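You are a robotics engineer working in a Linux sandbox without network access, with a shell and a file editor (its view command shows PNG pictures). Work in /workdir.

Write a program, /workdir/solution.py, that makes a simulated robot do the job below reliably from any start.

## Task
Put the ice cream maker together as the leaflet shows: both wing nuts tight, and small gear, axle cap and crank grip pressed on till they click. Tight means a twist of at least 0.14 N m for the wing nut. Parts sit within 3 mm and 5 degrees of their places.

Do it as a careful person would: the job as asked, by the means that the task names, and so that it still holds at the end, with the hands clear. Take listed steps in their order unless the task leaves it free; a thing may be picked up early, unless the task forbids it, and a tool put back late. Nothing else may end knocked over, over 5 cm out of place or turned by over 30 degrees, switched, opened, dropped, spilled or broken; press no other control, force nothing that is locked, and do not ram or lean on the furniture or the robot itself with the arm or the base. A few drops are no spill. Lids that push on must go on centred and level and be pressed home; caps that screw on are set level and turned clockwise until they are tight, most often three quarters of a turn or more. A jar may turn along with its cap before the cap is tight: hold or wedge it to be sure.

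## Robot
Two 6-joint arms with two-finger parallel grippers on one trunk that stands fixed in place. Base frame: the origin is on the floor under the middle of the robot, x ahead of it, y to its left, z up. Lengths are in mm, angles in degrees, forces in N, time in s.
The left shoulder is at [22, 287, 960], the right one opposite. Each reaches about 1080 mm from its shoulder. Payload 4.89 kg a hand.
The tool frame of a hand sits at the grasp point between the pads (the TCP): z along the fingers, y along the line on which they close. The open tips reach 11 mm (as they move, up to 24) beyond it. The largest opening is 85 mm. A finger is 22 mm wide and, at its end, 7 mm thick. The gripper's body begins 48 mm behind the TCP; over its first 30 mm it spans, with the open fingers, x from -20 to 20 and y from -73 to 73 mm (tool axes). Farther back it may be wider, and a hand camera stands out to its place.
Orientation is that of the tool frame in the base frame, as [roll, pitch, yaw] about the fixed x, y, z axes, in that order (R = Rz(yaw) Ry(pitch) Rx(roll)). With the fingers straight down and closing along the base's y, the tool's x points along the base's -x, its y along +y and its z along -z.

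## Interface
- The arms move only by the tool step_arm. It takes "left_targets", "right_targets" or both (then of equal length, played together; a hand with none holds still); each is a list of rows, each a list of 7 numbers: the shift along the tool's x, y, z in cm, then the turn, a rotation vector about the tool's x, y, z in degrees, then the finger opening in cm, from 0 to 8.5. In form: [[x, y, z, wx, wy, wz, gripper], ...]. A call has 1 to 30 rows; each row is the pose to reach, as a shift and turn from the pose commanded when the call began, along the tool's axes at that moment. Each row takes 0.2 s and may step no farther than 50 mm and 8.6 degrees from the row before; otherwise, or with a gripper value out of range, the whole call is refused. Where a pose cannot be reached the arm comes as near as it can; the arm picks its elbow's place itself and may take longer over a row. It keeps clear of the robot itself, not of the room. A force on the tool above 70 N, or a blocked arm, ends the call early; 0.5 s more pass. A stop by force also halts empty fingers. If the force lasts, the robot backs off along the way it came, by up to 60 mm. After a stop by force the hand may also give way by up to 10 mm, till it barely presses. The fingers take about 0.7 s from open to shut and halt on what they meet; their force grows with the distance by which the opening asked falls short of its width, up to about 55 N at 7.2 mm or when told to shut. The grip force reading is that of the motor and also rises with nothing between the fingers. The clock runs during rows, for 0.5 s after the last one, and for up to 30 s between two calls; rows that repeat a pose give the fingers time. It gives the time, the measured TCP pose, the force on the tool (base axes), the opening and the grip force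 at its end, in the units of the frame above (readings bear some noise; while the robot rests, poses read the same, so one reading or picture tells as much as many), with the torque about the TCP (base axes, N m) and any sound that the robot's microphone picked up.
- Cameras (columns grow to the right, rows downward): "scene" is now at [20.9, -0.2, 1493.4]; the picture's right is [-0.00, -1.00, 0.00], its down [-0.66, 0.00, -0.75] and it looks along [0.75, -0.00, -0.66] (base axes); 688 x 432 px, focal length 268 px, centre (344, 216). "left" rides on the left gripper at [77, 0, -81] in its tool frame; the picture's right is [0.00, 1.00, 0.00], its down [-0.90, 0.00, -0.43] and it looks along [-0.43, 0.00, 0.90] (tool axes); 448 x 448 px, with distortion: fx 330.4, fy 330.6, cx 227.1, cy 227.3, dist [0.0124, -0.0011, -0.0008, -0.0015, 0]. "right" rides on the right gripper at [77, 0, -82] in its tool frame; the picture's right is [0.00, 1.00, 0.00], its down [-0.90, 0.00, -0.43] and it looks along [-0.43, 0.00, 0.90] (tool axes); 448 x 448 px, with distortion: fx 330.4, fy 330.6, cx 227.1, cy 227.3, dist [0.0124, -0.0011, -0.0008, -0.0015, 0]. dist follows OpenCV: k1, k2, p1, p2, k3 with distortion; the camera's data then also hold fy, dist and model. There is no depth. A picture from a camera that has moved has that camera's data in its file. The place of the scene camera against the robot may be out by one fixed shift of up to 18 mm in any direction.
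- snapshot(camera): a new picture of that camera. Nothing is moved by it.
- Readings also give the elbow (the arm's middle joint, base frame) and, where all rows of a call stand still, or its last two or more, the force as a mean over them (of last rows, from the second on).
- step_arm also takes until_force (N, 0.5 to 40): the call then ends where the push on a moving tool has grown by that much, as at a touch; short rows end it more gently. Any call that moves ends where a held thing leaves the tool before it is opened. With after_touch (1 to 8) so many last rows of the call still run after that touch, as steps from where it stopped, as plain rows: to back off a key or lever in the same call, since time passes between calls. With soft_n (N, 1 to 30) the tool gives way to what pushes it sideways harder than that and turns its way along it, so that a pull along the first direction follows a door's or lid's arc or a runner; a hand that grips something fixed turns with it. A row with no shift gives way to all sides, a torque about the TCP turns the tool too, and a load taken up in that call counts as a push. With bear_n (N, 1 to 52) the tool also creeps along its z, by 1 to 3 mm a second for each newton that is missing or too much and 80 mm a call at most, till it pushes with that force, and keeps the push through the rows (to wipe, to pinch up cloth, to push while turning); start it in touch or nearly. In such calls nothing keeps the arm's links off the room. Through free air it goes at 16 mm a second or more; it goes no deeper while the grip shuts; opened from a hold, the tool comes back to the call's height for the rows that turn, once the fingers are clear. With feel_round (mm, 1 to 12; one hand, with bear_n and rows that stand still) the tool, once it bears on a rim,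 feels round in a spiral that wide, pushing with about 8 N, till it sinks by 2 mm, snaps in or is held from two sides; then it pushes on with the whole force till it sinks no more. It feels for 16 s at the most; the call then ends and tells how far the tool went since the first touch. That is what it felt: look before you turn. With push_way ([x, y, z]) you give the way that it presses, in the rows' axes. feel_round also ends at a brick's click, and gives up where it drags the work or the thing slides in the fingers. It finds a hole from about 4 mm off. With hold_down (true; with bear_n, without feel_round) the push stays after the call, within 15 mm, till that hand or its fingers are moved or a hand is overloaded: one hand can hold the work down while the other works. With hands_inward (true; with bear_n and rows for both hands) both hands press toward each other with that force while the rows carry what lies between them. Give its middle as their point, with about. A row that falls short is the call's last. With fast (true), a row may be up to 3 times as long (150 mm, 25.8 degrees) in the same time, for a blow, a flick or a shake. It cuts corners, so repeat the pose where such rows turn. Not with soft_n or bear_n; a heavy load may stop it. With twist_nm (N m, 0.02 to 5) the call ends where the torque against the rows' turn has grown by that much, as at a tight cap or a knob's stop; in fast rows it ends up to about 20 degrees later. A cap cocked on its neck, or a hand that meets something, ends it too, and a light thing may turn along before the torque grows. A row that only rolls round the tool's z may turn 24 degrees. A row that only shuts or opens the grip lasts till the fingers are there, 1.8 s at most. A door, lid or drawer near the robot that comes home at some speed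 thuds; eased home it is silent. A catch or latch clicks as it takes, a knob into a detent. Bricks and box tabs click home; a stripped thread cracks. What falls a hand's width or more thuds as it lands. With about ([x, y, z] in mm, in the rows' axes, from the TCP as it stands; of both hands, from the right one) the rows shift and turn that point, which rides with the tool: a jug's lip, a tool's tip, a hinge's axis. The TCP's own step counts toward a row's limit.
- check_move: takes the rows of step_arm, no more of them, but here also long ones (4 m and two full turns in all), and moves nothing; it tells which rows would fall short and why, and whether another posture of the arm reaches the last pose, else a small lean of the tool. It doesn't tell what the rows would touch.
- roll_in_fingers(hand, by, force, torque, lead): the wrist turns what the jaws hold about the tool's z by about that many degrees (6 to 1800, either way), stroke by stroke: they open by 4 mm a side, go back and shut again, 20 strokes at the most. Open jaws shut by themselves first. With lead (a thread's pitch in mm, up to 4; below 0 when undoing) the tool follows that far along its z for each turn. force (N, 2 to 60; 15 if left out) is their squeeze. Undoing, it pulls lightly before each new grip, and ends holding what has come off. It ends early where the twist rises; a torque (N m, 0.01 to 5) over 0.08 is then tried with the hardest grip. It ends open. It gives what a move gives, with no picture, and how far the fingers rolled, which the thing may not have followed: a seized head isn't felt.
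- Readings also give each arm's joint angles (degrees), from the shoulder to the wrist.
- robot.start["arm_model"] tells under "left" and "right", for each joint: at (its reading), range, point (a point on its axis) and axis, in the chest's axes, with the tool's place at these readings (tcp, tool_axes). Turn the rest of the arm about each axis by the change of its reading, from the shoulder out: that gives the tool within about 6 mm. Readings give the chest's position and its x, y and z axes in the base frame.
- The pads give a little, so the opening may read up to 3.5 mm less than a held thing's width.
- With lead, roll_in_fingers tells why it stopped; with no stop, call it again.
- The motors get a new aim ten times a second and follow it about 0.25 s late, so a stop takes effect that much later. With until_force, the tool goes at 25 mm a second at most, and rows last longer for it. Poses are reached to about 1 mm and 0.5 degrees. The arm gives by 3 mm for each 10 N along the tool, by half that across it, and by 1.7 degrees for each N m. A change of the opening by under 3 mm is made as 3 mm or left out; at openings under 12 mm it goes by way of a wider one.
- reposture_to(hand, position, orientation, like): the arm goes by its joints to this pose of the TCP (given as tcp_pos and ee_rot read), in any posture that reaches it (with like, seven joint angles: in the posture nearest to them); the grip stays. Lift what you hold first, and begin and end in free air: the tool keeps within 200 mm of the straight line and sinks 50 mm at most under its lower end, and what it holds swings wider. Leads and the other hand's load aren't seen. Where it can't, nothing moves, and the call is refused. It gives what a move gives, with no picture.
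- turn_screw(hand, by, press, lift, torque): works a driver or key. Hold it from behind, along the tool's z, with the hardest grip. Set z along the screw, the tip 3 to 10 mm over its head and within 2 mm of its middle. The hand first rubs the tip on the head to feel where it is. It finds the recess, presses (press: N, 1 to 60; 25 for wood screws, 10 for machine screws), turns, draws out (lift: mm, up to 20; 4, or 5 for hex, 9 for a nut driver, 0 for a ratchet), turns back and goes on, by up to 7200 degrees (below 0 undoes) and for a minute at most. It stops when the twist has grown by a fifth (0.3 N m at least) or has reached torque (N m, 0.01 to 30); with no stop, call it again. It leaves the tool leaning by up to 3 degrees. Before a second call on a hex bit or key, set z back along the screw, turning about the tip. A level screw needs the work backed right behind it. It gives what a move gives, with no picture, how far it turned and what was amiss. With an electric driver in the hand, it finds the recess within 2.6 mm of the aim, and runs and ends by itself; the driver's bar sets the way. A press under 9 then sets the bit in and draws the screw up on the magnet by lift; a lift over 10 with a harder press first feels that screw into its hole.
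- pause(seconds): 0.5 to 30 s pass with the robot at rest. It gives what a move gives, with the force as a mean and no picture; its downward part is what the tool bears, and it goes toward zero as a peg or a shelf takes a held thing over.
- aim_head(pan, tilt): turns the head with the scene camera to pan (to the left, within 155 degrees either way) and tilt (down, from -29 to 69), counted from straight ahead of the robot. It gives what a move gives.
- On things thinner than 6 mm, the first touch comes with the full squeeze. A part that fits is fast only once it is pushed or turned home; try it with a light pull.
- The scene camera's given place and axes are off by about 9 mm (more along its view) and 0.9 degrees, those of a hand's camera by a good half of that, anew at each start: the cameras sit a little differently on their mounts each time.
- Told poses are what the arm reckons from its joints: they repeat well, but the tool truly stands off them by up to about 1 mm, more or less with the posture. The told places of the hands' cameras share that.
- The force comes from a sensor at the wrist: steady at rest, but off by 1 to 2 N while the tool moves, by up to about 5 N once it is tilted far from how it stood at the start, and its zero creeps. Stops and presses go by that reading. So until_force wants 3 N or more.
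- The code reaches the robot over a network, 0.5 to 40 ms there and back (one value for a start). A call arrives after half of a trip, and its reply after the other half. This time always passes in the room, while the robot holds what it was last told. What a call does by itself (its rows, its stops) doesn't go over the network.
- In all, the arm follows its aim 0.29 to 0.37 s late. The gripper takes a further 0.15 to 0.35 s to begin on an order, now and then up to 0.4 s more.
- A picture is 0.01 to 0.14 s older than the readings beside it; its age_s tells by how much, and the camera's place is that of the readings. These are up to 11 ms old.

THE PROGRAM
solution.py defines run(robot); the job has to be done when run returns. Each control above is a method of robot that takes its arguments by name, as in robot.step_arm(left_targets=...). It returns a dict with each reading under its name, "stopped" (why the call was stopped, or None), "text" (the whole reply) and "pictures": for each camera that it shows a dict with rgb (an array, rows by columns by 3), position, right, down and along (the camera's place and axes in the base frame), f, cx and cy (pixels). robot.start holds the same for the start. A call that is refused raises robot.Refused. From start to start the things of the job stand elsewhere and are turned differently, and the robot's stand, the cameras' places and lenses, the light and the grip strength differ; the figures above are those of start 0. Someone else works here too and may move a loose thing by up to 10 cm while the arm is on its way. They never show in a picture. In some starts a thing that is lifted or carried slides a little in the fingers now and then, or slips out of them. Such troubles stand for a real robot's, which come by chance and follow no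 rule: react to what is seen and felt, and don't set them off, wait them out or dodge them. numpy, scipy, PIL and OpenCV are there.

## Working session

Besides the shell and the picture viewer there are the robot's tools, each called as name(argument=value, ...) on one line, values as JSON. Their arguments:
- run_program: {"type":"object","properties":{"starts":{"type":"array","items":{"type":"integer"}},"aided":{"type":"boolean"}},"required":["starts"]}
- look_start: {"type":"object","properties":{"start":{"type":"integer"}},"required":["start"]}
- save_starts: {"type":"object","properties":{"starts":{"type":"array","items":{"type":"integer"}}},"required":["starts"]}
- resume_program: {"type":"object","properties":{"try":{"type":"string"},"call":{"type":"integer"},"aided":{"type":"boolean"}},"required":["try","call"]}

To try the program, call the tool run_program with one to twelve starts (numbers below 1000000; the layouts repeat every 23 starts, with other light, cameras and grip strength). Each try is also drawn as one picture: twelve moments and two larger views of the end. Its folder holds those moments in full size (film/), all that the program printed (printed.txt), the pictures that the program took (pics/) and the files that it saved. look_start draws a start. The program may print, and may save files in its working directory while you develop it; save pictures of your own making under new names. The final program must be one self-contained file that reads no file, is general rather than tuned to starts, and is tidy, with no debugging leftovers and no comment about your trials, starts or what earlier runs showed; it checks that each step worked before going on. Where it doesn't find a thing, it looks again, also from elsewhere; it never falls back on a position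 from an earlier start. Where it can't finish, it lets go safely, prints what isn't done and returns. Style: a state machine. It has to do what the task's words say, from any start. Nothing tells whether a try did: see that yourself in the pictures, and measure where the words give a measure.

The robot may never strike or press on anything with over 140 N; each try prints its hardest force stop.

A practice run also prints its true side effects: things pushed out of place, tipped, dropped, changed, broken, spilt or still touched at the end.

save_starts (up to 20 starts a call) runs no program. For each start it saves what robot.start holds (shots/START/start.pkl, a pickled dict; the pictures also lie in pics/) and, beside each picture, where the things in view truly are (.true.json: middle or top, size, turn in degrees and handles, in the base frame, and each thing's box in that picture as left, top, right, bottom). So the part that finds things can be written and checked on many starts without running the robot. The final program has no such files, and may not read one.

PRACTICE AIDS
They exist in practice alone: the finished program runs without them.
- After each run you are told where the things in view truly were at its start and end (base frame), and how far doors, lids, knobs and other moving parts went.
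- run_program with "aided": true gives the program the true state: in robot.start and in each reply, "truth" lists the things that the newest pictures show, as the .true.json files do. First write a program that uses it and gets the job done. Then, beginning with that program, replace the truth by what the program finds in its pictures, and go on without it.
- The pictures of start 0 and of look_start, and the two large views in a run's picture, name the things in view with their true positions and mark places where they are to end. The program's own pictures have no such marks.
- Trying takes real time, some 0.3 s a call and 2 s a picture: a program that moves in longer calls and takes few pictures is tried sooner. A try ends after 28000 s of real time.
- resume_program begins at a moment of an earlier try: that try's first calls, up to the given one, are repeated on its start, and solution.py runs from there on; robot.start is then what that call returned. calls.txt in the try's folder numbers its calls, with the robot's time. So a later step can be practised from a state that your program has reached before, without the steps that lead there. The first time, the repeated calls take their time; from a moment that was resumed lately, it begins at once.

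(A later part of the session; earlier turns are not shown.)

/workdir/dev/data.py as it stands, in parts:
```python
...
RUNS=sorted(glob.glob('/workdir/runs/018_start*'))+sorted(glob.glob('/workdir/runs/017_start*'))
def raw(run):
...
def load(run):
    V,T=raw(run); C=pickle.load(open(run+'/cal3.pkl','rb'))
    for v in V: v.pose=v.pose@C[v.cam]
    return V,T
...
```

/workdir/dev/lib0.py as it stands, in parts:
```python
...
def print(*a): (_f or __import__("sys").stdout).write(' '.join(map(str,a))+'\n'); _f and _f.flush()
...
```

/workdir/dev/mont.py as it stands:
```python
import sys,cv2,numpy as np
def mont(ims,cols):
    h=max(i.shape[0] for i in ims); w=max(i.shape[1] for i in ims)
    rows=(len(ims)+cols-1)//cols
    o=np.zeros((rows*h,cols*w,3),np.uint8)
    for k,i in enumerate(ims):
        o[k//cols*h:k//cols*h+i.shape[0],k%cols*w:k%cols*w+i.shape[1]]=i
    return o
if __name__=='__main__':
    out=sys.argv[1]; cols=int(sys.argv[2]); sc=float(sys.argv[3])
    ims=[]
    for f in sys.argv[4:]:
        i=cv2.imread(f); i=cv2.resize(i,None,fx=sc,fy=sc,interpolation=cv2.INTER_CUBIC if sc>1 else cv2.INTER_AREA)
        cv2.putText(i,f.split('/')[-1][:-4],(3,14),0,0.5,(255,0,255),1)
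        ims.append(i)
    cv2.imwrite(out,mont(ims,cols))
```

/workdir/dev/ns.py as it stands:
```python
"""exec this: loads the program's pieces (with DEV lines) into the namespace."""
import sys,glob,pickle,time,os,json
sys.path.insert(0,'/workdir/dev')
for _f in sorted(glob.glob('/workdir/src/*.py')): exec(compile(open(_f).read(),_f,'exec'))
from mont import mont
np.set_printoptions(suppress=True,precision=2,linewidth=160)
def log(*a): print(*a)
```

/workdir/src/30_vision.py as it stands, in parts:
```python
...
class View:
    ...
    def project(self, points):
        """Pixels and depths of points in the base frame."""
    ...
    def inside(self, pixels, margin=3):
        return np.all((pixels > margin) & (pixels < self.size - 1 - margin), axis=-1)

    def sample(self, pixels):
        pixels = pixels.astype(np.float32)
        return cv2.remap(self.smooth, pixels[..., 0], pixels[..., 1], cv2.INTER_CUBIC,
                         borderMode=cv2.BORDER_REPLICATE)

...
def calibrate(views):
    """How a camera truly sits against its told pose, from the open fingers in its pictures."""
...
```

View /workdir/dev/m.png

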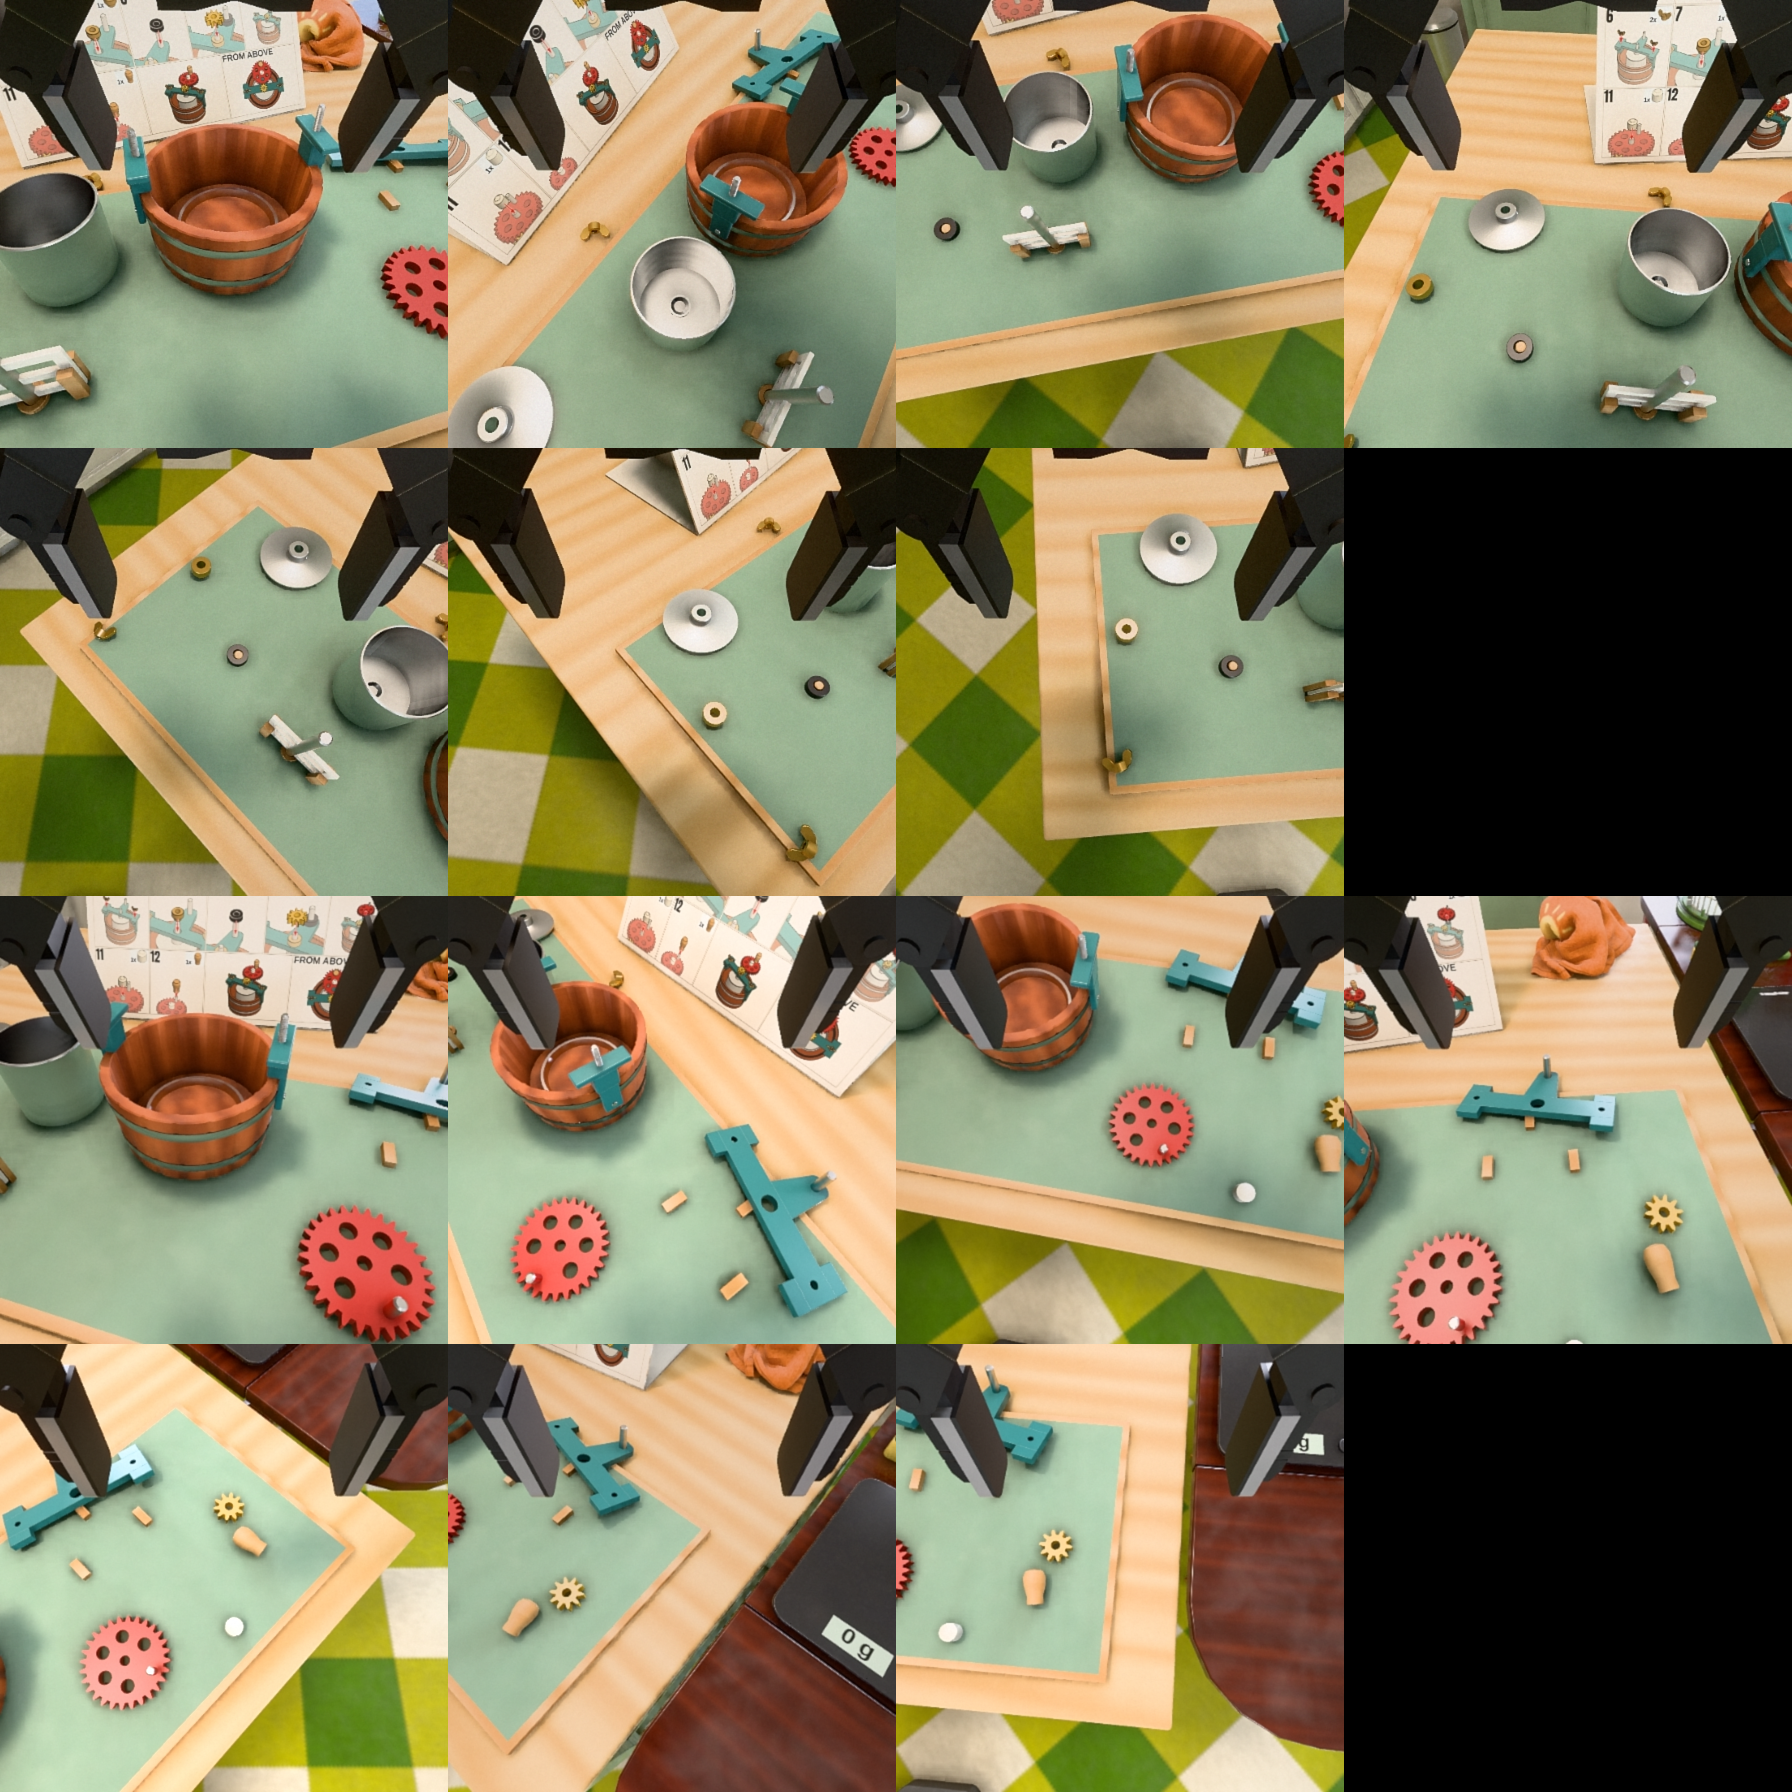

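run_program(starts=[73,80,81,84,85,86,87,88,89,90,91], aided=true)

```text
start 73: the program ran to its end; ended at 58 s after 42 calls; force stops 0; side effects: none; picture: runs/019_start73/film.png
truly, at the start (base frame, mm): cream can middle [837.0, 172.0, 798.0], turned 26.0 degrees; dasher middle [725.0, 170.0, 820.0], turned -90.0 degrees; can cover middle [870.0, 290.0, 770.0], turned -90.0 degrees; gear bridge middle [861.0, -230.0, 786.0], turned -90.0 degrees; flanged bush middle [791.0, 411.0, 767.0], turned 78.0 degrees; wheel spacer middle [882.0, 378.0, 763.0], turned 116.0 degrees; crank wheel middle [715.0, -180.0, 774.0], turned -90.0 degrees; wing nut middle [728.0, 88.0, 766.0], turned -145.0 degrees; wing nut middle [644.0, 173.0, 768.0], turned -49.0 degrees; small gear middle [833.0, -382.0, 764.0], turned -162.0 degrees; axle cap middle [680.0, -285.0, 767.0], turned -90.0 degrees; crank grip middle [700.0, -330.0, 770.0], turned 176.0 degrees
truly, at the end (base frame, mm): cream can middle [837.0, 172.0, 798.0], turned 26.0 degrees; dasher middle [725.0, 170.0, 820.0], turned -90.0 degrees; can cover middle [870.0, 290.0, 770.0], turned -90.0 degrees; gear bridge middle [861.0, -230.0, 786.0], turned -90.0 degrees; flanged bush middle [791.0, 411.0, 767.0], turned 78.0 degrees; wheel spacer middle [882.0, 378.0, 763.0], turned 116.0 degrees; crank wheel middle [715.0, -180.0, 774.0], turned -90.0 degrees; wing nut middle [728.0, 88.0, 766.0], turned -145.0 degrees; wing nut middle [644.0, 173.0, 768.0], turned -49.0 degrees; small gear middle [833.0, -382.0, 764.0], turned -162.0 degrees; axle cap middle [680.0, -285.0, 767.0], turned -90.0 degrees; crank grip middle [700.0, -330.0, 770.0], turned 176.0 degrees; ice cream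 maker work board middle [790.0, 0.0, 774.0], turned -90.0 degrees; ice cream maker tub middle [840.0, 0.0, 824.0], turned -90.0 degrees

start 80: the program ran to its end; ended at 60 s after 42 calls; force stops 0; side effects: none; picture: runs/019_start80/film.png
truly, at the start (base frame, mm): cream can middle [920.0, 220.0, 798.0], turned -90.0 degrees; dasher middle [775.0, 220.0, 820.0], turned -90.0 degrees; can cover middle [912.0, 444.0, 770.0], turned -161.0 degrees; gear bridge middle [911.0, -180.0, 786.0], turned -90.0 degrees; flanged bush middle [924.0, 335.0, 767.0], turned -174.0 degrees; wheel spacer middle [819.0, 374.0, 763.0], turned -173.0 degrees; crank wheel middle [785.0, -120.0, 774.0], turned 78.0 degrees; wing nut middle [809.0, 235.0, 766.0], turned 36.0 degrees; wing nut middle [745.0, 450.0, 766.0], turned -4.0 degrees; small gear middle [821.0, -265.0, 764.0], turned -123.0 degrees; axle cap middle [721.0, -272.0, 767.0], turned -90.0 degrees; crank grip middle [768.0, -294.0, 770.0], turned 148.0 degrees
truly, at the end (base frame, mm): cream can middle [920.0, 220.0, 798.0], turned -90.0 degrees; dasher middle [775.0, 220.0, 820.0], turned -90.0 degrees; can cover middle [912.0, 444.0, 770.0], turned -161.0 degrees; gear bridge middle [911.0, -180.0, 786.0], turned -90.0 degrees; wheel spacer middle [819.0, 374.0, 763.0], turned -173.0 degrees; crank wheel middle [785.0, -120.0, 774.0], turned 78.0 degrees; wing nut middle [745.0, 450.0, 766.0], turned -4.0 degrees; small gear middle [821.0, -265.0, 764.0], turned -123.0 degrees; axle cap middle [721.0, -272.0, 767.0], turned -90.0 degrees; crank grip middle [768.0, -294.0, 770.0], turned 148.0 degrees; drying arm middle [817.0, -195.0, 521.0], turned 0.0 degrees; ice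 cream maker work board middle [840.0, 50.0, 774.0], turned -90.0 degrees; ice cream maker tub middle [890.0, 50.0, 824.0], turned -90.0 degrees; kitchen scale middle [1050.0, -555.0, 769.0], turned -90.0 degrees
truly, parts that move: salad spinner crank turns from 0 (shut) to 360 (open) degrees: 0 at the start, 0 to 0 on the way, 0 at the end

start 81: the program ran to its end; ended at 56 s after 40 calls; force stops 0; side effects: none; picture: runs/019_start81/film.png
truly, at the start (base frame, mm): cream can middle [920.0, 170.0, 798.0], turned -90.0 degrees; dasher middle [775.0, 170.0, 820.0], turned -90.0 degrees; can cover middle [920.0, 290.0, 770.0], turned -90.0 degrees; gear bridge middle [916.0, -319.0, 783.0], turned -116.0 degrees; flanged bush middle [894.0, 395.0, 767.0], turned -12.0 degrees; wheel spacer middle [823.0, 394.0, 763.0], turned 37.0 degrees; crank wheel middle [730.0, -130.0, 774.0], turned -133.0 degrees; wing nut middle [723.0, 260.0, 766.0], turned 165.0 degrees; small gear middle [811.0, -303.0, 764.0], turned 149.0 degrees; axle cap middle [711.0, -231.0, 767.0], turned -133.0 degrees; crank grip middle [760.0, -355.0, 777.0], turned -90.0 degrees
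truly, at the end (base frame, mm): cream can middle [920.0, 170.0, 798.0], turned -90.0 degrees; dasher middle [775.0, 170.0, 820.0], turned -90.0 degrees; can cover middle [920.0, 290.0, 770.0], turned -90.0 degrees; gear bridge middle [916.0, -319.0, 783.0], turned -116.0 degrees; flanged bush middle [894.0, 395.0, 767.0], turned -12.0 degrees; wheel spacer middle [823.0, 394.0, 763.0], turned 37.0 degrees; crank wheel middle [730.0, -130.0, 774.0], turned -133.0 degrees; wing nut middle [1009.0, 225.0, 757.0], turned 1.0 degrees; wing nut middle [723.0, 260.0, 766.0], turned 165.0 degrees; small gear middle [811.0, -303.0, 764.0], turned 149.0 degrees; axle cap middle [711.0, -231.0, 767.0], turned -133.0 degrees; crank grip middle [760.0, -355.0, 777.0], turned -90.0 degrees; drying arm middle [817.0, -245.0, 521.0], turned 0.0 degrees; kitchen scale middle [1050.0, -605.0, 769.0], turned -90.0 degrees; ice cream maker work board middle [840.0, 0.0, 774.0], turned -90.0 degrees; ice cream maker tub middle [890.0, 0.0, 824.0], turned -90.0 degrees

start 84: the program ran to its end; ended at 61 s after 42 calls; force stops 0; side effects: none; picture: runs/019_start84/film.png
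truly, at the start (base frame, mm): cream can middle [950.0, 277.0, 798.0], turned 11.0 degrees; dasher middle [775.0, 270.0, 820.0], turned -90.0 degrees; can cover middle [945.0, 408.0, 770.0], turned 154.0 degrees; gear bridge middle [940.0, -155.0, 786.0], turned 107.0 degrees; wheel spacer middle [773.0, 440.0, 763.0], turned 25.0 degrees; crank wheel middle [765.0, -80.0, 774.0], turned -90.0 degrees; wing nut middle [836.0, 220.0, 766.0], turned -39.0 degrees; wing nut middle [701.0, 424.0, 766.0], turned -114.0 degrees; small gear middle [883.0, -265.0, 764.0], turned 84.0 degrees; axle cap middle [716.0, -160.0, 767.0], turned 81.0 degrees; crank grip middle [773.0, -184.0, 770.0], turned -43.0 degrees; ice cream maker work board middle [840.0, 100.0, 774.0], turned -90.0 degrees; ice cream maker tub middle [890.0, 100.0, 824.0], turned -90.0 degrees
truly, at the end (base frame, mm): cream can middle [950.0, 277.0, 798.0], turned 11.0 degrees; dasher middle [775.0, 270.0, 820.0], turned -90.0 degrees; can cover middle [945.0, 408.0, 770.0], turned 154.0 degrees; gear bridge middle [940.0, -155.0, 786.0], turned 107.0 degrees; wheel spacer middle [773.0, 440.0, 763.0], turned 25.0 degrees; crank wheel middle [765.0, -80.0, 774.0], turned -90.0 degrees; wing nut middle [701.0, 424.0, 766.0], turned -114.0 degrees; small gear middle [883.0, -265.0, 764.0], turned 84.0 degrees; axle cap middle [716.0, -160.0, 767.0], turned 81.0 degrees; crank grip middle [773.0, -184.0, 770.0], turned -43.0 degrees; ice cream maker work board middle [840.0, 100.0, 774.0], turned -90.0 degrees; ice cream maker tub middle [890.0, 100.0, 824.0], turned -90.0 degrees; drying arm middle [817.0, -145.0, 521.0], turned 0.0 degrees; kitchen scale middle [1050.0, -505.0, 769.0], turned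 -90.0 degrees

start 85: the program ran to its end; ended at 60 s after 42 calls; force stops 0; side effects: none; picture: runs/019_start85/film.png
truly, at the start (base frame, mm): cream can middle [926.0, 116.0, 798.0], turned 75.0 degrees; dasher middle [725.0, 120.0, 820.0], turned -90.0 degrees; can cover middle [898.0, 232.0, 770.0], turned 96.0 degrees; gear bridge middle [863.0, -388.0, 783.0], turned 129.0 degrees; flanged bush middle [792.0, 217.0, 767.0], turned -180.0 degrees; wheel spacer middle [878.0, 313.0, 763.0], turned 66.0 degrees; crank wheel middle [764.0, -200.0, 774.0], turned 163.0 degrees; wing nut middle [760.0, 89.0, 766.0], turned 76.0 degrees; wing nut middle [648.0, 341.0, 766.0], turned -179.0 degrees; small gear middle [784.0, -418.0, 764.0], turned -26.0 degrees; axle cap middle [680.0, -335.0, 767.0], turned -90.0 degrees; crank grip middle [727.0, -340.0, 770.0], turned -124.0 degrees; ice cream maker work board middle [790.0, -50.0, 774.0], turned -90.0 degrees; ice cream maker tub middle [840.0, -50.0, 824.0], turned -90.0 degrees
truly, at the end (base frame, mm): cream can middle [926.0, 116.0, 798.0], turned 75.0 degrees; dasher middle [725.0, 120.0, 820.0], turned -90.0 degrees; can cover middle [898.0, 232.0, 770.0], turned 96.0 degrees; gear bridge middle [863.0, -388.0, 783.0], turned 129.0 degrees; flanged bush middle [792.0, 217.0, 767.0], turned -180.0 degrees; wheel spacer middle [878.0, 313.0, 763.0], turned 66.0 degrees; crank wheel middle [764.0, -200.0, 774.0], turned 163.0 degrees; wing nut middle [648.0, 341.0, 766.0], turned -179.0 degrees; small gear middle [784.0, -418.0, 764.0], turned -26.0 degrees; axle cap middle [680.0, -335.0, 767.0], turned -90.0 degrees; crank grip middle [727.0, -340.0, 770.0],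 turned -124.0 degrees; ice cream maker work board middle [790.0, -50.0, 774.0], turned -90.0 degrees; ice cream maker tub middle [840.0, -50.0, 824.0], turned -90.0 degrees; kitchen scale middle [1000.0, -655.0, 769.0], turned -90.0 degrees
truly, parts that move: salad spinner crank turns from 0 (shut) to 360 (open) degrees: 0 at the start, 0 to 0 on the way, 0 at the end; kitchen scale tare button slides from 0 (shut) to 2 (open) mm: -0 at the start, -0 to -0 on the way, -0 at the end

start 86: the program ran to its end; ended at 59 s after 42 calls; force stops 0; side effects: none; picture: runs/019_start86/film.png
truly, at the start (base frame, mm): cream can middle [833.0, 86.0, 798.0], turned 54.0 degrees; dasher middle [725.0, 70.0, 820.0], turned -90.0 degrees; can cover middle [842.0, 227.0, 770.0], turned -6.0 degrees; gear bridge middle [928.0, -392.0, 781.0], turned -108.0 degrees; flanged bush middle [747.0, 335.0, 758.0], turned -24.0 degrees; wheel spacer middle [801.0, 307.0, 763.0], turned -173.0 degrees; crank wheel middle [697.0, -211.0, 774.0], turned 178.0 degrees; wing nut middle [954.0, 203.0, 757.0], turned 61.0 degrees; wing nut middle [661.0, 220.0, 766.0], turned -95.0 degrees; small gear middle [781.0, -432.0, 764.0], turned 49.0 degrees; axle cap middle [670.0, -374.0, 767.0], turned -41.0 degrees; crank grip middle [680.0, -458.0, 770.0], turned 31.0 degrees; ice cream maker work board middle [790.0, -100.0, 774.0], turned -90.0 degrees; ice cream maker tub middle [840.0, -100.0, 824.0], turned -90.0 degrees
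truly, at the end (base frame, mm): cream can middle [833.0, 86.0, 798.0], turned 54.0 degrees; dasher middle [725.0, 70.0, 820.0], turned -90.0 degrees; can cover middle [842.0, 227.0, 770.0], turned -6.0 degrees; gear bridge middle [928.0, -392.0, 781.0], turned -108.0 degrees; flanged bush middle [747.0, 335.0, 758.0], turned -24.0 degrees; wheel spacer middle [801.0, 307.0, 763.0], turned -173.0 degrees; crank wheel middle [697.0, -211.0, 774.0], turned 178.0 degrees; wing nut middle [954.0, 203.0, 757.0], turned 61.0 degrees; wing nut middle [661.0, 220.0, 766.0], turned -95.0 degrees; small gear middle [781.0, -432.0, 764.0], turned 49.0 degrees; axle cap middle [670.0, -374.0, 767.0], turned -41.0 degrees; crank grip middle [680.0, -458.0, 770.0], turned 31.0 degrees; ice cream maker work board middle [790.0, -100.0, 774.0], turned -90.0 degrees; ice cream maker tub middle [840.0, -100.0, 824.0], turned -90.0 degrees; kitchen scale middle [1000.0, -705.0, 769.0], turned -90.0 degrees

start 87: the program ran to its end; ended at 56 s after 42 calls; force stops 0; side effects: none; picture: runs/019_start87/film.png
truly, at the start (base frame, mm): cream can middle [854.0, 265.0, 798.0], turned 12.0 degrees; dasher middle [725.0, 270.0, 820.0], turned -90.0 degrees; can cover middle [896.0, 487.0, 770.0], turned -48.0 degrees; gear bridge middle [890.0, -191.0, 783.0], turned -35.0 degrees; flanged bush middle [737.0, 502.0, 767.0], turned -64.0 degrees; wheel spacer middle [738.0, 416.0, 763.0], turned 159.0 degrees; crank wheel middle [681.0, 14.0, 774.0], turned 147.0 degrees; wing nut middle [678.0, 242.0, 766.0], turned -59.0 degrees; wing nut middle [642.0, 285.0, 768.0], turned -180.0 degrees; small gear middle [743.0, -277.0, 764.0], turned -148.0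 degrees; axle cap middle [662.0, -94.0, 767.0], turned 45.0 degrees; crank grip middle [788.0, -43.0, 770.0], turned -43.0 degrees; ice cream maker tub middle [840.0, 100.0, 824.0], turned -90.0 degrees; ice cream maker work board middle [790.0, 100.0, 774.0], turned -90.0 degrees
truly, at the end (base frame, mm): cream can middle [854.0, 265.0, 798.0], turned 12.0 degrees; dasher middle [725.0, 270.0, 820.0], turned -90.0 degrees; can cover middle [896.0, 487.0, 770.0], turned -48.0 degrees; gear bridge middle [890.0, -191.0, 783.0], turned -35.0 degrees; flanged bush middle [737.0, 502.0, 767.0], turned -64.0 degrees; wheel spacer middle [738.0, 416.0, 763.0], turned 159.0 degrees; crank wheel middle [681.0, 14.0, 774.0], turned 147.0 degrees; wing nut middle [678.0, 242.0, 766.0], turned -59.0 degrees; wing nut middle [642.0, 285.0, 768.0], turned -180.0 degrees; small gear middle [743.0, -277.0, 764.0], turned -148.0 degrees; axle cap middle [662.0, -94.0, 767.0], turned 45.0 degrees; crank grip middle [788.0, -43.0, 770.0], turned -43.0 degrees; ice cream maker tub middle [840.0, 100.0, 824.0], turned -90.0 degrees; ice cream maker work board middle [790.0, 100.0, 774.0], turned -90.0 degrees
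truly, parts that move: kitchen scale tare button slides from 0 (shut) to 2 (open) mm: -0 at the start, -0 to -0 on the way, -0 at the end

start 88: the program ran to its end; ended at 60 s after 42 calls; force stops 0; side effects: none; picture: runs/019_start88/film.png
truly, at the start (base frame, mm): cream can middle [841.0, 171.0, 798.0], turned 7.0 degrees; dasher middle [725.0, 170.0, 820.0], turned -90.0 degrees; can cover middle [794.0, 397.0, 770.0], turned 106.0 degrees; gear bridge middle [867.0, -203.0, 786.0], turned -110.0 degrees; flanged bush middle [873.0, 274.0, 767.0], turned 81.0 degrees; wheel spacer middle [713.0, 395.0, 763.0], turned -3.0 degrees; crank wheel middle [682.0, -222.0, 774.0], turned -40.0 degrees; wing nut middle [688.0, 303.0, 766.0], turned -8.0 degrees; wing nut middle [658.0, 399.0, 766.0], turned -132.0 degrees; small gear middle [812.0, -346.0, 764.0], turned -169.0 degrees; axle cap middle [668.0, -317.0, 767.0], turned -145.0 degrees; crank grip middle [726.0, -110.0, 770.0], turned -90.0 degrees; ice cream maker tub middle [840.0, 0.0, 824.0], turned -90.0 degrees; ice cream maker work board middle [790.0, 0.0, 774.0], turned -90.0 degrees
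truly, at the end (base frame, mm): cream can middle [841.0, 171.0, 798.0], turned 7.0 degrees; dasher middle [725.0, 170.0, 820.0], turned -90.0 degrees; can cover middle [794.0, 397.0, 770.0], turned 106.0 degrees; gear bridge middle [867.0, -203.0, 786.0], turned -110.0 degrees; flanged bush middle [873.0, 274.0, 767.0], turned 81.0 degrees; wheel spacer middle [713.0, 395.0, 763.0], turned -3.0 degrees; crank wheel middle [682.0, -222.0, 774.0], turned -40.0 degrees; wing nut middle [688.0, 303.0, 766.0], turned -8.0 degrees; wing nut middle [658.0, 399.0, 766.0], turned -132.0 degrees; small gear middle [812.0, -346.0, 764.0], turned -169.0 degrees; axle cap middle [668.0, -317.0, 767.0], turned -145.0 degrees; crank grip middle [726.0, -110.0, 770.0], turned -90.0 degrees; ice cream maker tub middle [840.0, 0.0, 824.0], turned -90.0 degrees; ice cream maker work board middle [790.0, 0.0, 774.0], turned -90.0 degrees

start 89: the program ran to its end; ended at 66 s after 46 calls; force stops 0; side effects: none; picture: runs/019_start89/film.png
truly, at the start (base frame, mm): cream can middle [923.0, 104.0, 798.0], turned 169.0 degrees; dasher middle [725.0, 120.0, 820.0], turned -90.0 degrees; can cover middle [869.0, 349.0, 770.0], turned -81.0 degrees; gear bridge middle [859.0, -270.0, 783.0], turned 93.0 degrees; flanged bush middle [744.0, 216.0, 767.0], turned 51.0 degrees; wheel spacer middle [739.0, 329.0, 763.0], turned -22.0 degrees; crank wheel middle [687.0, -225.0, 774.0], turned 106.0 degrees; wing nut middle [856.0, 194.0, 766.0], turned 84.0 degrees; wing nut middle [671.0, 282.0, 766.0], turned -56.0 degrees; small gear middle [831.0, -412.0, 764.0], turned 36.0 degrees; axle cap middle [680.0, -335.0, 767.0], turned -90.0 degrees; crank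 grip middle [685.0, -393.0, 770.0], turned 93.0 degrees; ice cream maker work board middle [790.0, -50.0, 774.0], turned -90.0 degrees; ice cream maker tub middle [840.0, -50.0, 824.0], turned -90.0 degrees
truly, at the end (base frame, mm): cream can middle [923.0, 104.0, 798.0], turned 169.0 degrees; dasher middle [725.0, 120.0, 820.0], turned -90.0 degrees; can cover middle [869.0, 349.0, 770.0], turned -81.0 degrees; gear bridge middle [859.0, -270.0, 783.0], turned 93.0 degrees; flanged bush middle [744.0, 216.0, 767.0], turned 51.0 degrees; wheel spacer middle [739.0, 329.0, 763.0], turned -22.0 degrees; crank wheel middle [687.0, -225.0, 774.0], turned 106.0 degrees; wing nut middle [856.0, 194.0, 766.0], turned 84.0 degrees; wing nut middle [671.0, 282.0, 766.0], turned -56.0 degrees; small gear middle [831.0, -412.0, 764.0], turned 36.0 degrees; axle cap middle [680.0, -335.0, 767.0], turned -90.0 degrees; crank grip middle [685.0, -393.0, 770.0], turned 93.0 degrees; ice cream maker work board middle [790.0, -50.0, 774.0], turned -90.0 degrees; ice cream maker tub middle [840.0, -50.0, 824.0], turned -90.0 degrees; kitchen scale middle [1000.0, -655.0, 769.0], turned -90.0 degrees
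truly, parts that move: salad spinner crank turns from 0 (shut) to 360 (open) degrees: 0 at the start, 0 to 0 on the way, 0 at the end

start 90: the program ran to its end; ended at 57 s after 42 calls; force stops 0; side effects: none; picture: runs/019_start90/film.png
truly, at the start (base frame, mm): cream can middle [886.0, 168.0, 798.0], turned 109.0 degrees; dasher middle [775.0, 170.0, 820.0], turned -90.0 degrees; can cover middle [890.0, 307.0, 770.0], turned 75.0 degrees; gear bridge middle [944.0, -264.0, 785.0], turned 112.0 degrees; flanged bush middle [785.0, 307.0, 767.0], turned -54.0 degrees; wheel spacer middle [828.0, 419.0, 763.0], turned -46.0 degrees; crank wheel middle [780.0, -153.0, 774.0], turned -5.0 degrees; wing nut middle [759.0, 236.0, 766.0], turned 28.0 degrees; wing nut middle [696.0, 316.0, 766.0], turned -179.0 degrees; small gear middle [854.0, -364.0, 764.0], turned -158.0 degrees; axle cap middle [719.0, -230.0, 767.0], turned -108.0 degrees; crank grip middle [916.0, -115.0, 770.0], turned -13.0 degrees
truly, at the end (base frame, mm): cream can middle [886.0, 168.0, 798.0], turned 109.0 degrees; dasher middle [775.0, 170.0, 820.0], turned -90.0 degrees; can cover middle [890.0, 307.0, 770.0], turned 75.0 degrees; gear bridge middle [944.0, -264.0, 785.0], turned 112.0 degrees; flanged bush middle [785.0, 307.0, 767.0], turned -54.0 degrees; wheel spacer middle [828.0, 419.0, 763.0], turned -46.0 degrees; crank wheel middle [780.0, -153.0, 774.0], turned -5.0 degrees; wing nut middle [759.0, 236.0, 766.0], turned 28.0 degrees; wing nut middle [696.0, 316.0, 766.0], turned -179.0 degrees; small gear middle [854.0, -364.0, 764.0], turned -158.0 degrees; crank grip middle [916.0, -115.0, 770.0], turned -13.0 degrees; ice cream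 maker tub middle [890.0, 0.0, 824.0], turned -90.0 degrees; ice cream maker work board middle [840.0, 0.0, 774.0], turned -90.0 degrees; ice cream maker leaflet middle [1172.0, 47.0, 883.0], turned -91.0 degrees

start 91: the program ran to its end; ended at 61 s after 42 calls; force stops 0; side effects: none; picture: runs/019_start91/film.png
truly, at the start (base frame, mm): cream can middle [870.0, 270.0, 798.0], turned -90.0 degrees; dasher middle [725.0, 270.0, 820.0], turned -90.0 degrees; can cover middle [865.0, 424.0, 770.0], turned -70.0 degrees; gear bridge middle [802.0, -219.0, 785.0], turned 54.0 degrees; flanged bush middle [760.0, 469.0, 767.0], turned -5.0 degrees; wheel spacer middle [857.0, 507.0, 763.0], turned 82.0 degrees; crank wheel middle [749.0, -51.0, 774.0], turned 2.0 degrees; wing nut middle [699.0, 411.0, 766.0], turned 86.0 degrees; wing nut middle [621.0, 337.0, 756.0], turned -73.0 degrees; small gear middle [744.0, -190.0, 764.0], turned -89.0 degrees; axle cap middle [668.0, -158.0, 767.0], turned -157.0 degrees; crank grip middle [731.0, 26.0, 770.0], turned -158.0 degrees; ice cream maker tub middle [840.0, 100.0, 824.0], turned -90.0 degrees; ice cream maker work board middle [790.0, 100.0, 774.0], turned -90.0 degrees
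truly, at the end (base frame, mm): cream can middle [870.0, 270.0, 798.0], turned -90.0 degrees; dasher middle [725.0, 270.0, 820.0], turned -90.0 degrees; can cover middle [865.0, 424.0, 770.0], turned -70.0 degrees; gear bridge middle [802.0, -219.0, 785.0], turned 54.0 degrees; flanged bush middle [760.0, 469.0, 767.0], turned -5.0 degrees; wheel spacer middle [857.0, 507.0, 763.0], turned 82.0 degrees; crank wheel middle [749.0, -51.0, 774.0], turned 2.0 degrees; wing nut middle [699.0, 411.0, 766.0], turned 86.0 degrees; wing nut middle [621.0, 337.0, 756.0], turned -73.0 degrees; small gear middle [744.0, -190.0, 764.0], turned -89.0 degrees; axle cap middle [668.0, -158.0, 767.0], turned -157.0 degrees; crank grip middle [731.0, 26.0, 770.0], turned -158.0 degrees; ice cream maker tub middle [840.0, 100.0, 824.0], turned -90.0 degrees; ice cream maker work board middle [790.0, 100.0, 774.0], turned -90.0 degrees
```

```bash
cd /workdir && sed -i "s#^RUNS=.*#RUNS=sorted(glob.glob('/workdir/runs/01[789]_start*'),key=lambda r:int(r.split('start')[-1])%23); RUNS=[r for k,r in enumerate(RUNS) if k==0 or (int(r.split('start')[-1])-int(RUNS[k-1].split('start')[-1]))%23]#" dev/data.py && cat > /tmp/a.py <<'E'
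exec(open('/workdir/dev/ns.py').read()); exec(open('/workdir/dev/data.py').read())
def log(*a): pass
for i,r in enumerate(RUNS):
    V,T=raw(r)
    if not os.path.exists(r+'/cal3.pkl'):
        C={};sc=[]
        for h in('left','right'):
            C[h],s=calibrate([v for v in V if v.cam==h and v.tag=='survey']); sc.append(round(s,2))
        pickle.dump(C,open(r+'/cal3.pkl','wb')); print('  cal',sc)
    tub=np.array(T['tub']['centre'])
    print(i,r[-7:],tub[:2],' '.join(f"{k}({int(t['centre'][0]-tub[0])},{int(t['centre'][1]-tub[1])},{int(t['centre'][2])-759}{'/%d'%t['tilt'] if t['tilt'] else ''})" for k,t in sorted(T.items()) if k in('can','cover','bridge','bush','spacer','wheel','gear','cap','grip','nut0','nut1','nut2')))
E
python3 /tmp/a.py; df -h . | tail -1
```

```text
0 start69 [840. -50.] bridge(94,-246,22/14) bush(-33,389,8) can(-5,151,39) cap(-164,-258,8) cover(63,321,11) gear(-64,-353,5) grip(-111,-337,11/85) nut0(123,136,-2/90) nut1(-169,408,7/90) spacer(-80,281,4) wheel(-110,-158,15)
1 start70 [840.   0.] bridge(50,-309,23/5) bush(29,402,8) can(-29,177,39) cap(-160,-285,8) cover(-122,411,11) gear(-95,-290,5) grip(-106,-227,11/86) nut0(-147,73,7/90) nut1(-189,323,7/90) spacer(-98,280,4) wheel(-150,-46,15)
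2 start48 [ 890. -100.] bridge(41,-255,27/5) bush(7,378,8) can(30,170,39) cap(-160,-285,8) cover(30,290,11) gear(-78,-261,5) grip(-130,-355,18) nut0(-160,209,7/90) nut1(-226,391,-3/121) spacer(-90,415,4) wheel(-125,-180,15)
3 start72 [890. -50.] bridge(57,-292,23/6) bush(-78,444,2/90) can(30,170,39) cap(-160,-285,8) cover(30,290,11) gear(-2,-383,5) grip(-126,-344,11/86) nut0(-151,146,7/90) nut1(-210,213,0) spacer(7,395,4) wheel(-139,-195,15)
  cal [np.float64(0.74), np.float64(0.72)]
4 start73 [840.   0.] bridge(21,-230,27) bush(-49,411,8) can(-3,172,39) cap(-160,-285,8) cover(30,290,11) gear(-7,-382,5) grip(-140,-330,11/86) nut0(-112,88,7/90) nut1(-196,173,9) spacer(42,378,4) wheel(-125,-180,15)
5 start74 [840. -50.] bridge(24,-205,28/5) bush(-88,257,8) can(-8,198,39) cap(-175,-278,8) cover(37,386,11) gear(33,-335,5) grip(-150,-357,11/85) nut0(-106,82,7/90) nut1(-212,263,2/21) spacer(-57,378,4) wheel(-125,-180,15)
6 start75 [890.  50.] bridge(21,-230,27) bush(15,268,8) can(1,154,39) cap(-180,-323,8) cover(26,385,11) gear(-49,-376,5) grip(-109,-252,11/86) nut0(74,284,7/90) nut1(-210,357,-2/90) spacer(-75,365,4) wheel(-97,-154,15)
7 start76 [840.   0.] bridge(12,-286,27/6) bush(-35,441,-1) can(59,158,39) cap(-160,-285,8) cover(52,381,11) gear(-95,-290,5) grip(-110,-368,11/86) nut0(-212,244,2/18) nut1(114,276,-2/90) spacer(-129,389,4) wheel(-160,-126,15)
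8 start77 [890.  50.] bridge(62,-295,22/5) bush(-3,288,8) can(74,181,39) cap(-176,-266,8) cover(-63,423,10/14) gear(-3,-382,5) grip(-119,-318,11/86) nut0(-64,154,7/90) nut1(-209,367,-1/145) spacer(41,329,4) wheel(-152,-51,15)
9 start78 [840. -50.] bridge(40,-206,28/5) bush(-70,318,8) can(-28,158,39) cap(-160,-285,8) cover(51,343,11) gear(-63,-352,5) grip(-112,-275,11/86) nut0(-166,385,7/90) nut1(80,207,7/90) spacer(-119,447,-5) wheel(-154,-154,15)
10 start79 [840. 100.] bridge(47,-242,27/9) bush(27,294,8) can(92,205,39) cap(-174,-224,8) cover(12,384,11) gear(0,-371,5) grip(-131,-321,11/86) nut0(-189,343,7/90) nut1(110,293,-2/86) spacer(-84,376,4) wheel(-146,-138,15)
  cal [np.float64(0.71), np.float64(0.71)]
11 start80 [890.  50.] bridge(21,-230,27) bush(34,285,8) can(30,170,39) cap(-169,-322,8) cover(22,394,11) gear(-69,-315,5) grip(-122,-344,11/86) nut0(-81,185,7/90) nut1(-145,400,7/90) spacer(-71,324,4) wheel(-105,-170,15)
  cal [np.float64(0.75), np.float64(0.71)]
12 start81 [890.   0.] bridge(26,-319,24/5) bush(4,395,8) can(30,170,39) cap(-179,-231,8) cover(30,290,11) gear(-79,-303,5) grip(-130,-355,18) nut0(119,225,-2/90) nut1(-167,260,7/90) spacer(-67,394,4) wheel(-160,-130,15)
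13 start82 [840. 100.] bridge(-16,-331,24/3) bush(-101,303,8) can(98,221,39) cap(-160,-285,8) cover(25,401,11) gear(104,-267,4/31) grip(-151,-77,11/86) nut0(-152,208,7/90) nut1(-185,324,7/90) spacer(-52,432,-5) wheel(-149,-183,15)
14 start83 [840. 100.] bridge(56,-242,27/4) bush(-5,378,8) can(30,170,39) cap(-104,55,8) cover(6,301,11) gear(-62,-366,5) grip(-130,-355,18) nut0(-212,228,1/10) nut1(-111,244,7/90) spacer(-81,317,4) wheel(-152,-255,15)
  cal [np.float64(0.79), np.float64(0.8)]
15 start84 [890. 100.] bridge(50,-255,27/5) bush(-43,293,8) can(60,177,39) cap(-174,-260,8) cover(55,308,11) gear(-7,-365,5) grip(-117,-284,11/86) nut0(-54,120,7/90) nut1(-189,324,7/90) spacer(-117,340,4) wheel(-125,-180,15)
  cal [np.float64(0.79), np.float64(0.74)]
16 start85 [840. -50.] bridge(23,-338,24/4) bush(-48,267,8) can(86,166,39) cap(-160,-285,8) cover(58,282,11) gear(-56,-368,5) grip(-113,-290,11/86) nut0(-80,139,7/90) nut1(-192,391,7/90) spacer(38,363,4) wheel(-76,-150,15)
  cal [np.float64(0.72), np.float64(0.68)]
17 start86 [ 840. -100.] bridge(88,-292,22/7) bush(-93,435,-1) can(-7,186,39) cap(-170,-274,8) cover(2,327,11) gear(-59,-332,5) grip(-160,-358,11/86) nut0(114,303,-2/90) nut1(-179,320,7/90) spacer(-39,407,4) wheel(-143,-111,15)
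  cal [np.float64(0.64), np.float64(0.67)]
18 start87 [840. 100.] bridge(50,-291,24/5) bush(-103,402,8) can(14,165,39) cap(-178,-194,8) cover(56,387,11) gear(-97,-377,5) grip(-52,-143,11/86) nut0(-162,142,7/90) nut1(-198,185,9) spacer(-102,316,4) wheel(-159,-86,15)
  cal [np.float64(0.75), np.float64(0.65)]
19 start88 [840.   0.] bridge(27,-203,27) bush(33,274,8) can(1,171,39) cap(-172,-317,8) cover(-46,397,11) gear(-28,-346,5) grip(-114,-110,11/86) nut0(-152,303,7/90) nut1(-182,399,7/90) spacer(-127,395,4) wheel(-158,-222,15)
  cal [np.float64(0.67), np.float64(0.59)]
20 start89 [840. -50.] bridge(19,-220,24/6) bush(-96,266,8) can(83,154,39) cap(-160,-285,8) cover(29,399,11) gear(-9,-362,5) grip(-155,-343,11/86) nut0(-169,332,7/90) nut1(16,244,7/90) spacer(-101,379,4) wheel(-153,-175,15)
  cal [np.float64(0.69), np.float64(0.75)]
21 start90 [890.   0.] bridge(54,-264,26/5) bush(-105,307,8) can(-4,168,39) cap(-171,-230,8) cover(0,307,11) gear(-36,-364,5) grip(26,-115,11/86) nut0(-194,316,7/90) nut1(-131,236,7/90) spacer(-62,419,4) wheel(-110,-153,15)
  cal [np.float64(0.74), np.float64(0.8)]
22 start91 [840. 100.] bridge(-38,-319,26/5) bush(-80,369,8) can(30,170,39) cap(-172,-258,8) cover(25,324,11) gear(-96,-290,5) grip(-109,-74,11/86) nut0(-141,311,7/90) nut1(-219,237,-3/121) spacer(17,407,4) wheel(-91,-151,15)
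/dev/vda        252G  2.5G   79G   3% /
```

```bash
cd /workdir && cat > /tmp/a.py <<'E'
exec(open('/workdir/dev/ns.py').read()); exec(open('/workdir/dev/data.py').read())
def ortho(V,c,half,z,res=0.25,best=False):
    g=np.arange(-half,half,res); X,Y=np.meshgrid(c[0]-g,c[1]-g,indexing='ij'); P=np.stack([X,Y,X*0+z],-1); A=[]
    for v in V:
        px,_=v.project(P); a=v.sample(px); a[~v.inside(px)]=np.nan
        if np.isfinite(a).mean()>.5: A.append(a)
    im=np.nan_to_num(np.nanmedian(A,0)).clip(0,255).astype(np.uint8)[...,::-1].copy()
    for k in range(-half//10*10,half,10):
        i=int((half-k)/res)
        if 0<=i<len(im): im[i,::4]=(255,0,255) if k else (255,0,0); im[::4,i]=(255,0,255) if k else (255,0,0)
    return im
V,T=load(RUNS[17]); t=np.array(T['tub']['centre'])
a=ortho([v for v in V if v.cam=='right'],t+(0,-230,0),70,767)
V,T=load(RUNS[16]); t=np.array(T['tub']['centre'])
b=ortho([v for v in V if v.cam=='left'],t+(-115,170,0),70,799)
c=ortho([v for v in V if v.cam=='left'],t+(-115,170,0),70,764)
V,T=load(RUNS[15]); t=np.array(T['tub']['centre'])
d=ortho([v for v in V if v.cam=='left'],t+(-80,280,0),70,768)
cv2.imwrite('/workdir/dev/m.png',mont([a,b,c,d],2))
E
python3 /tmp/a.py 2>&1 | grep -v -i warn
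```

```text
(no output)
```

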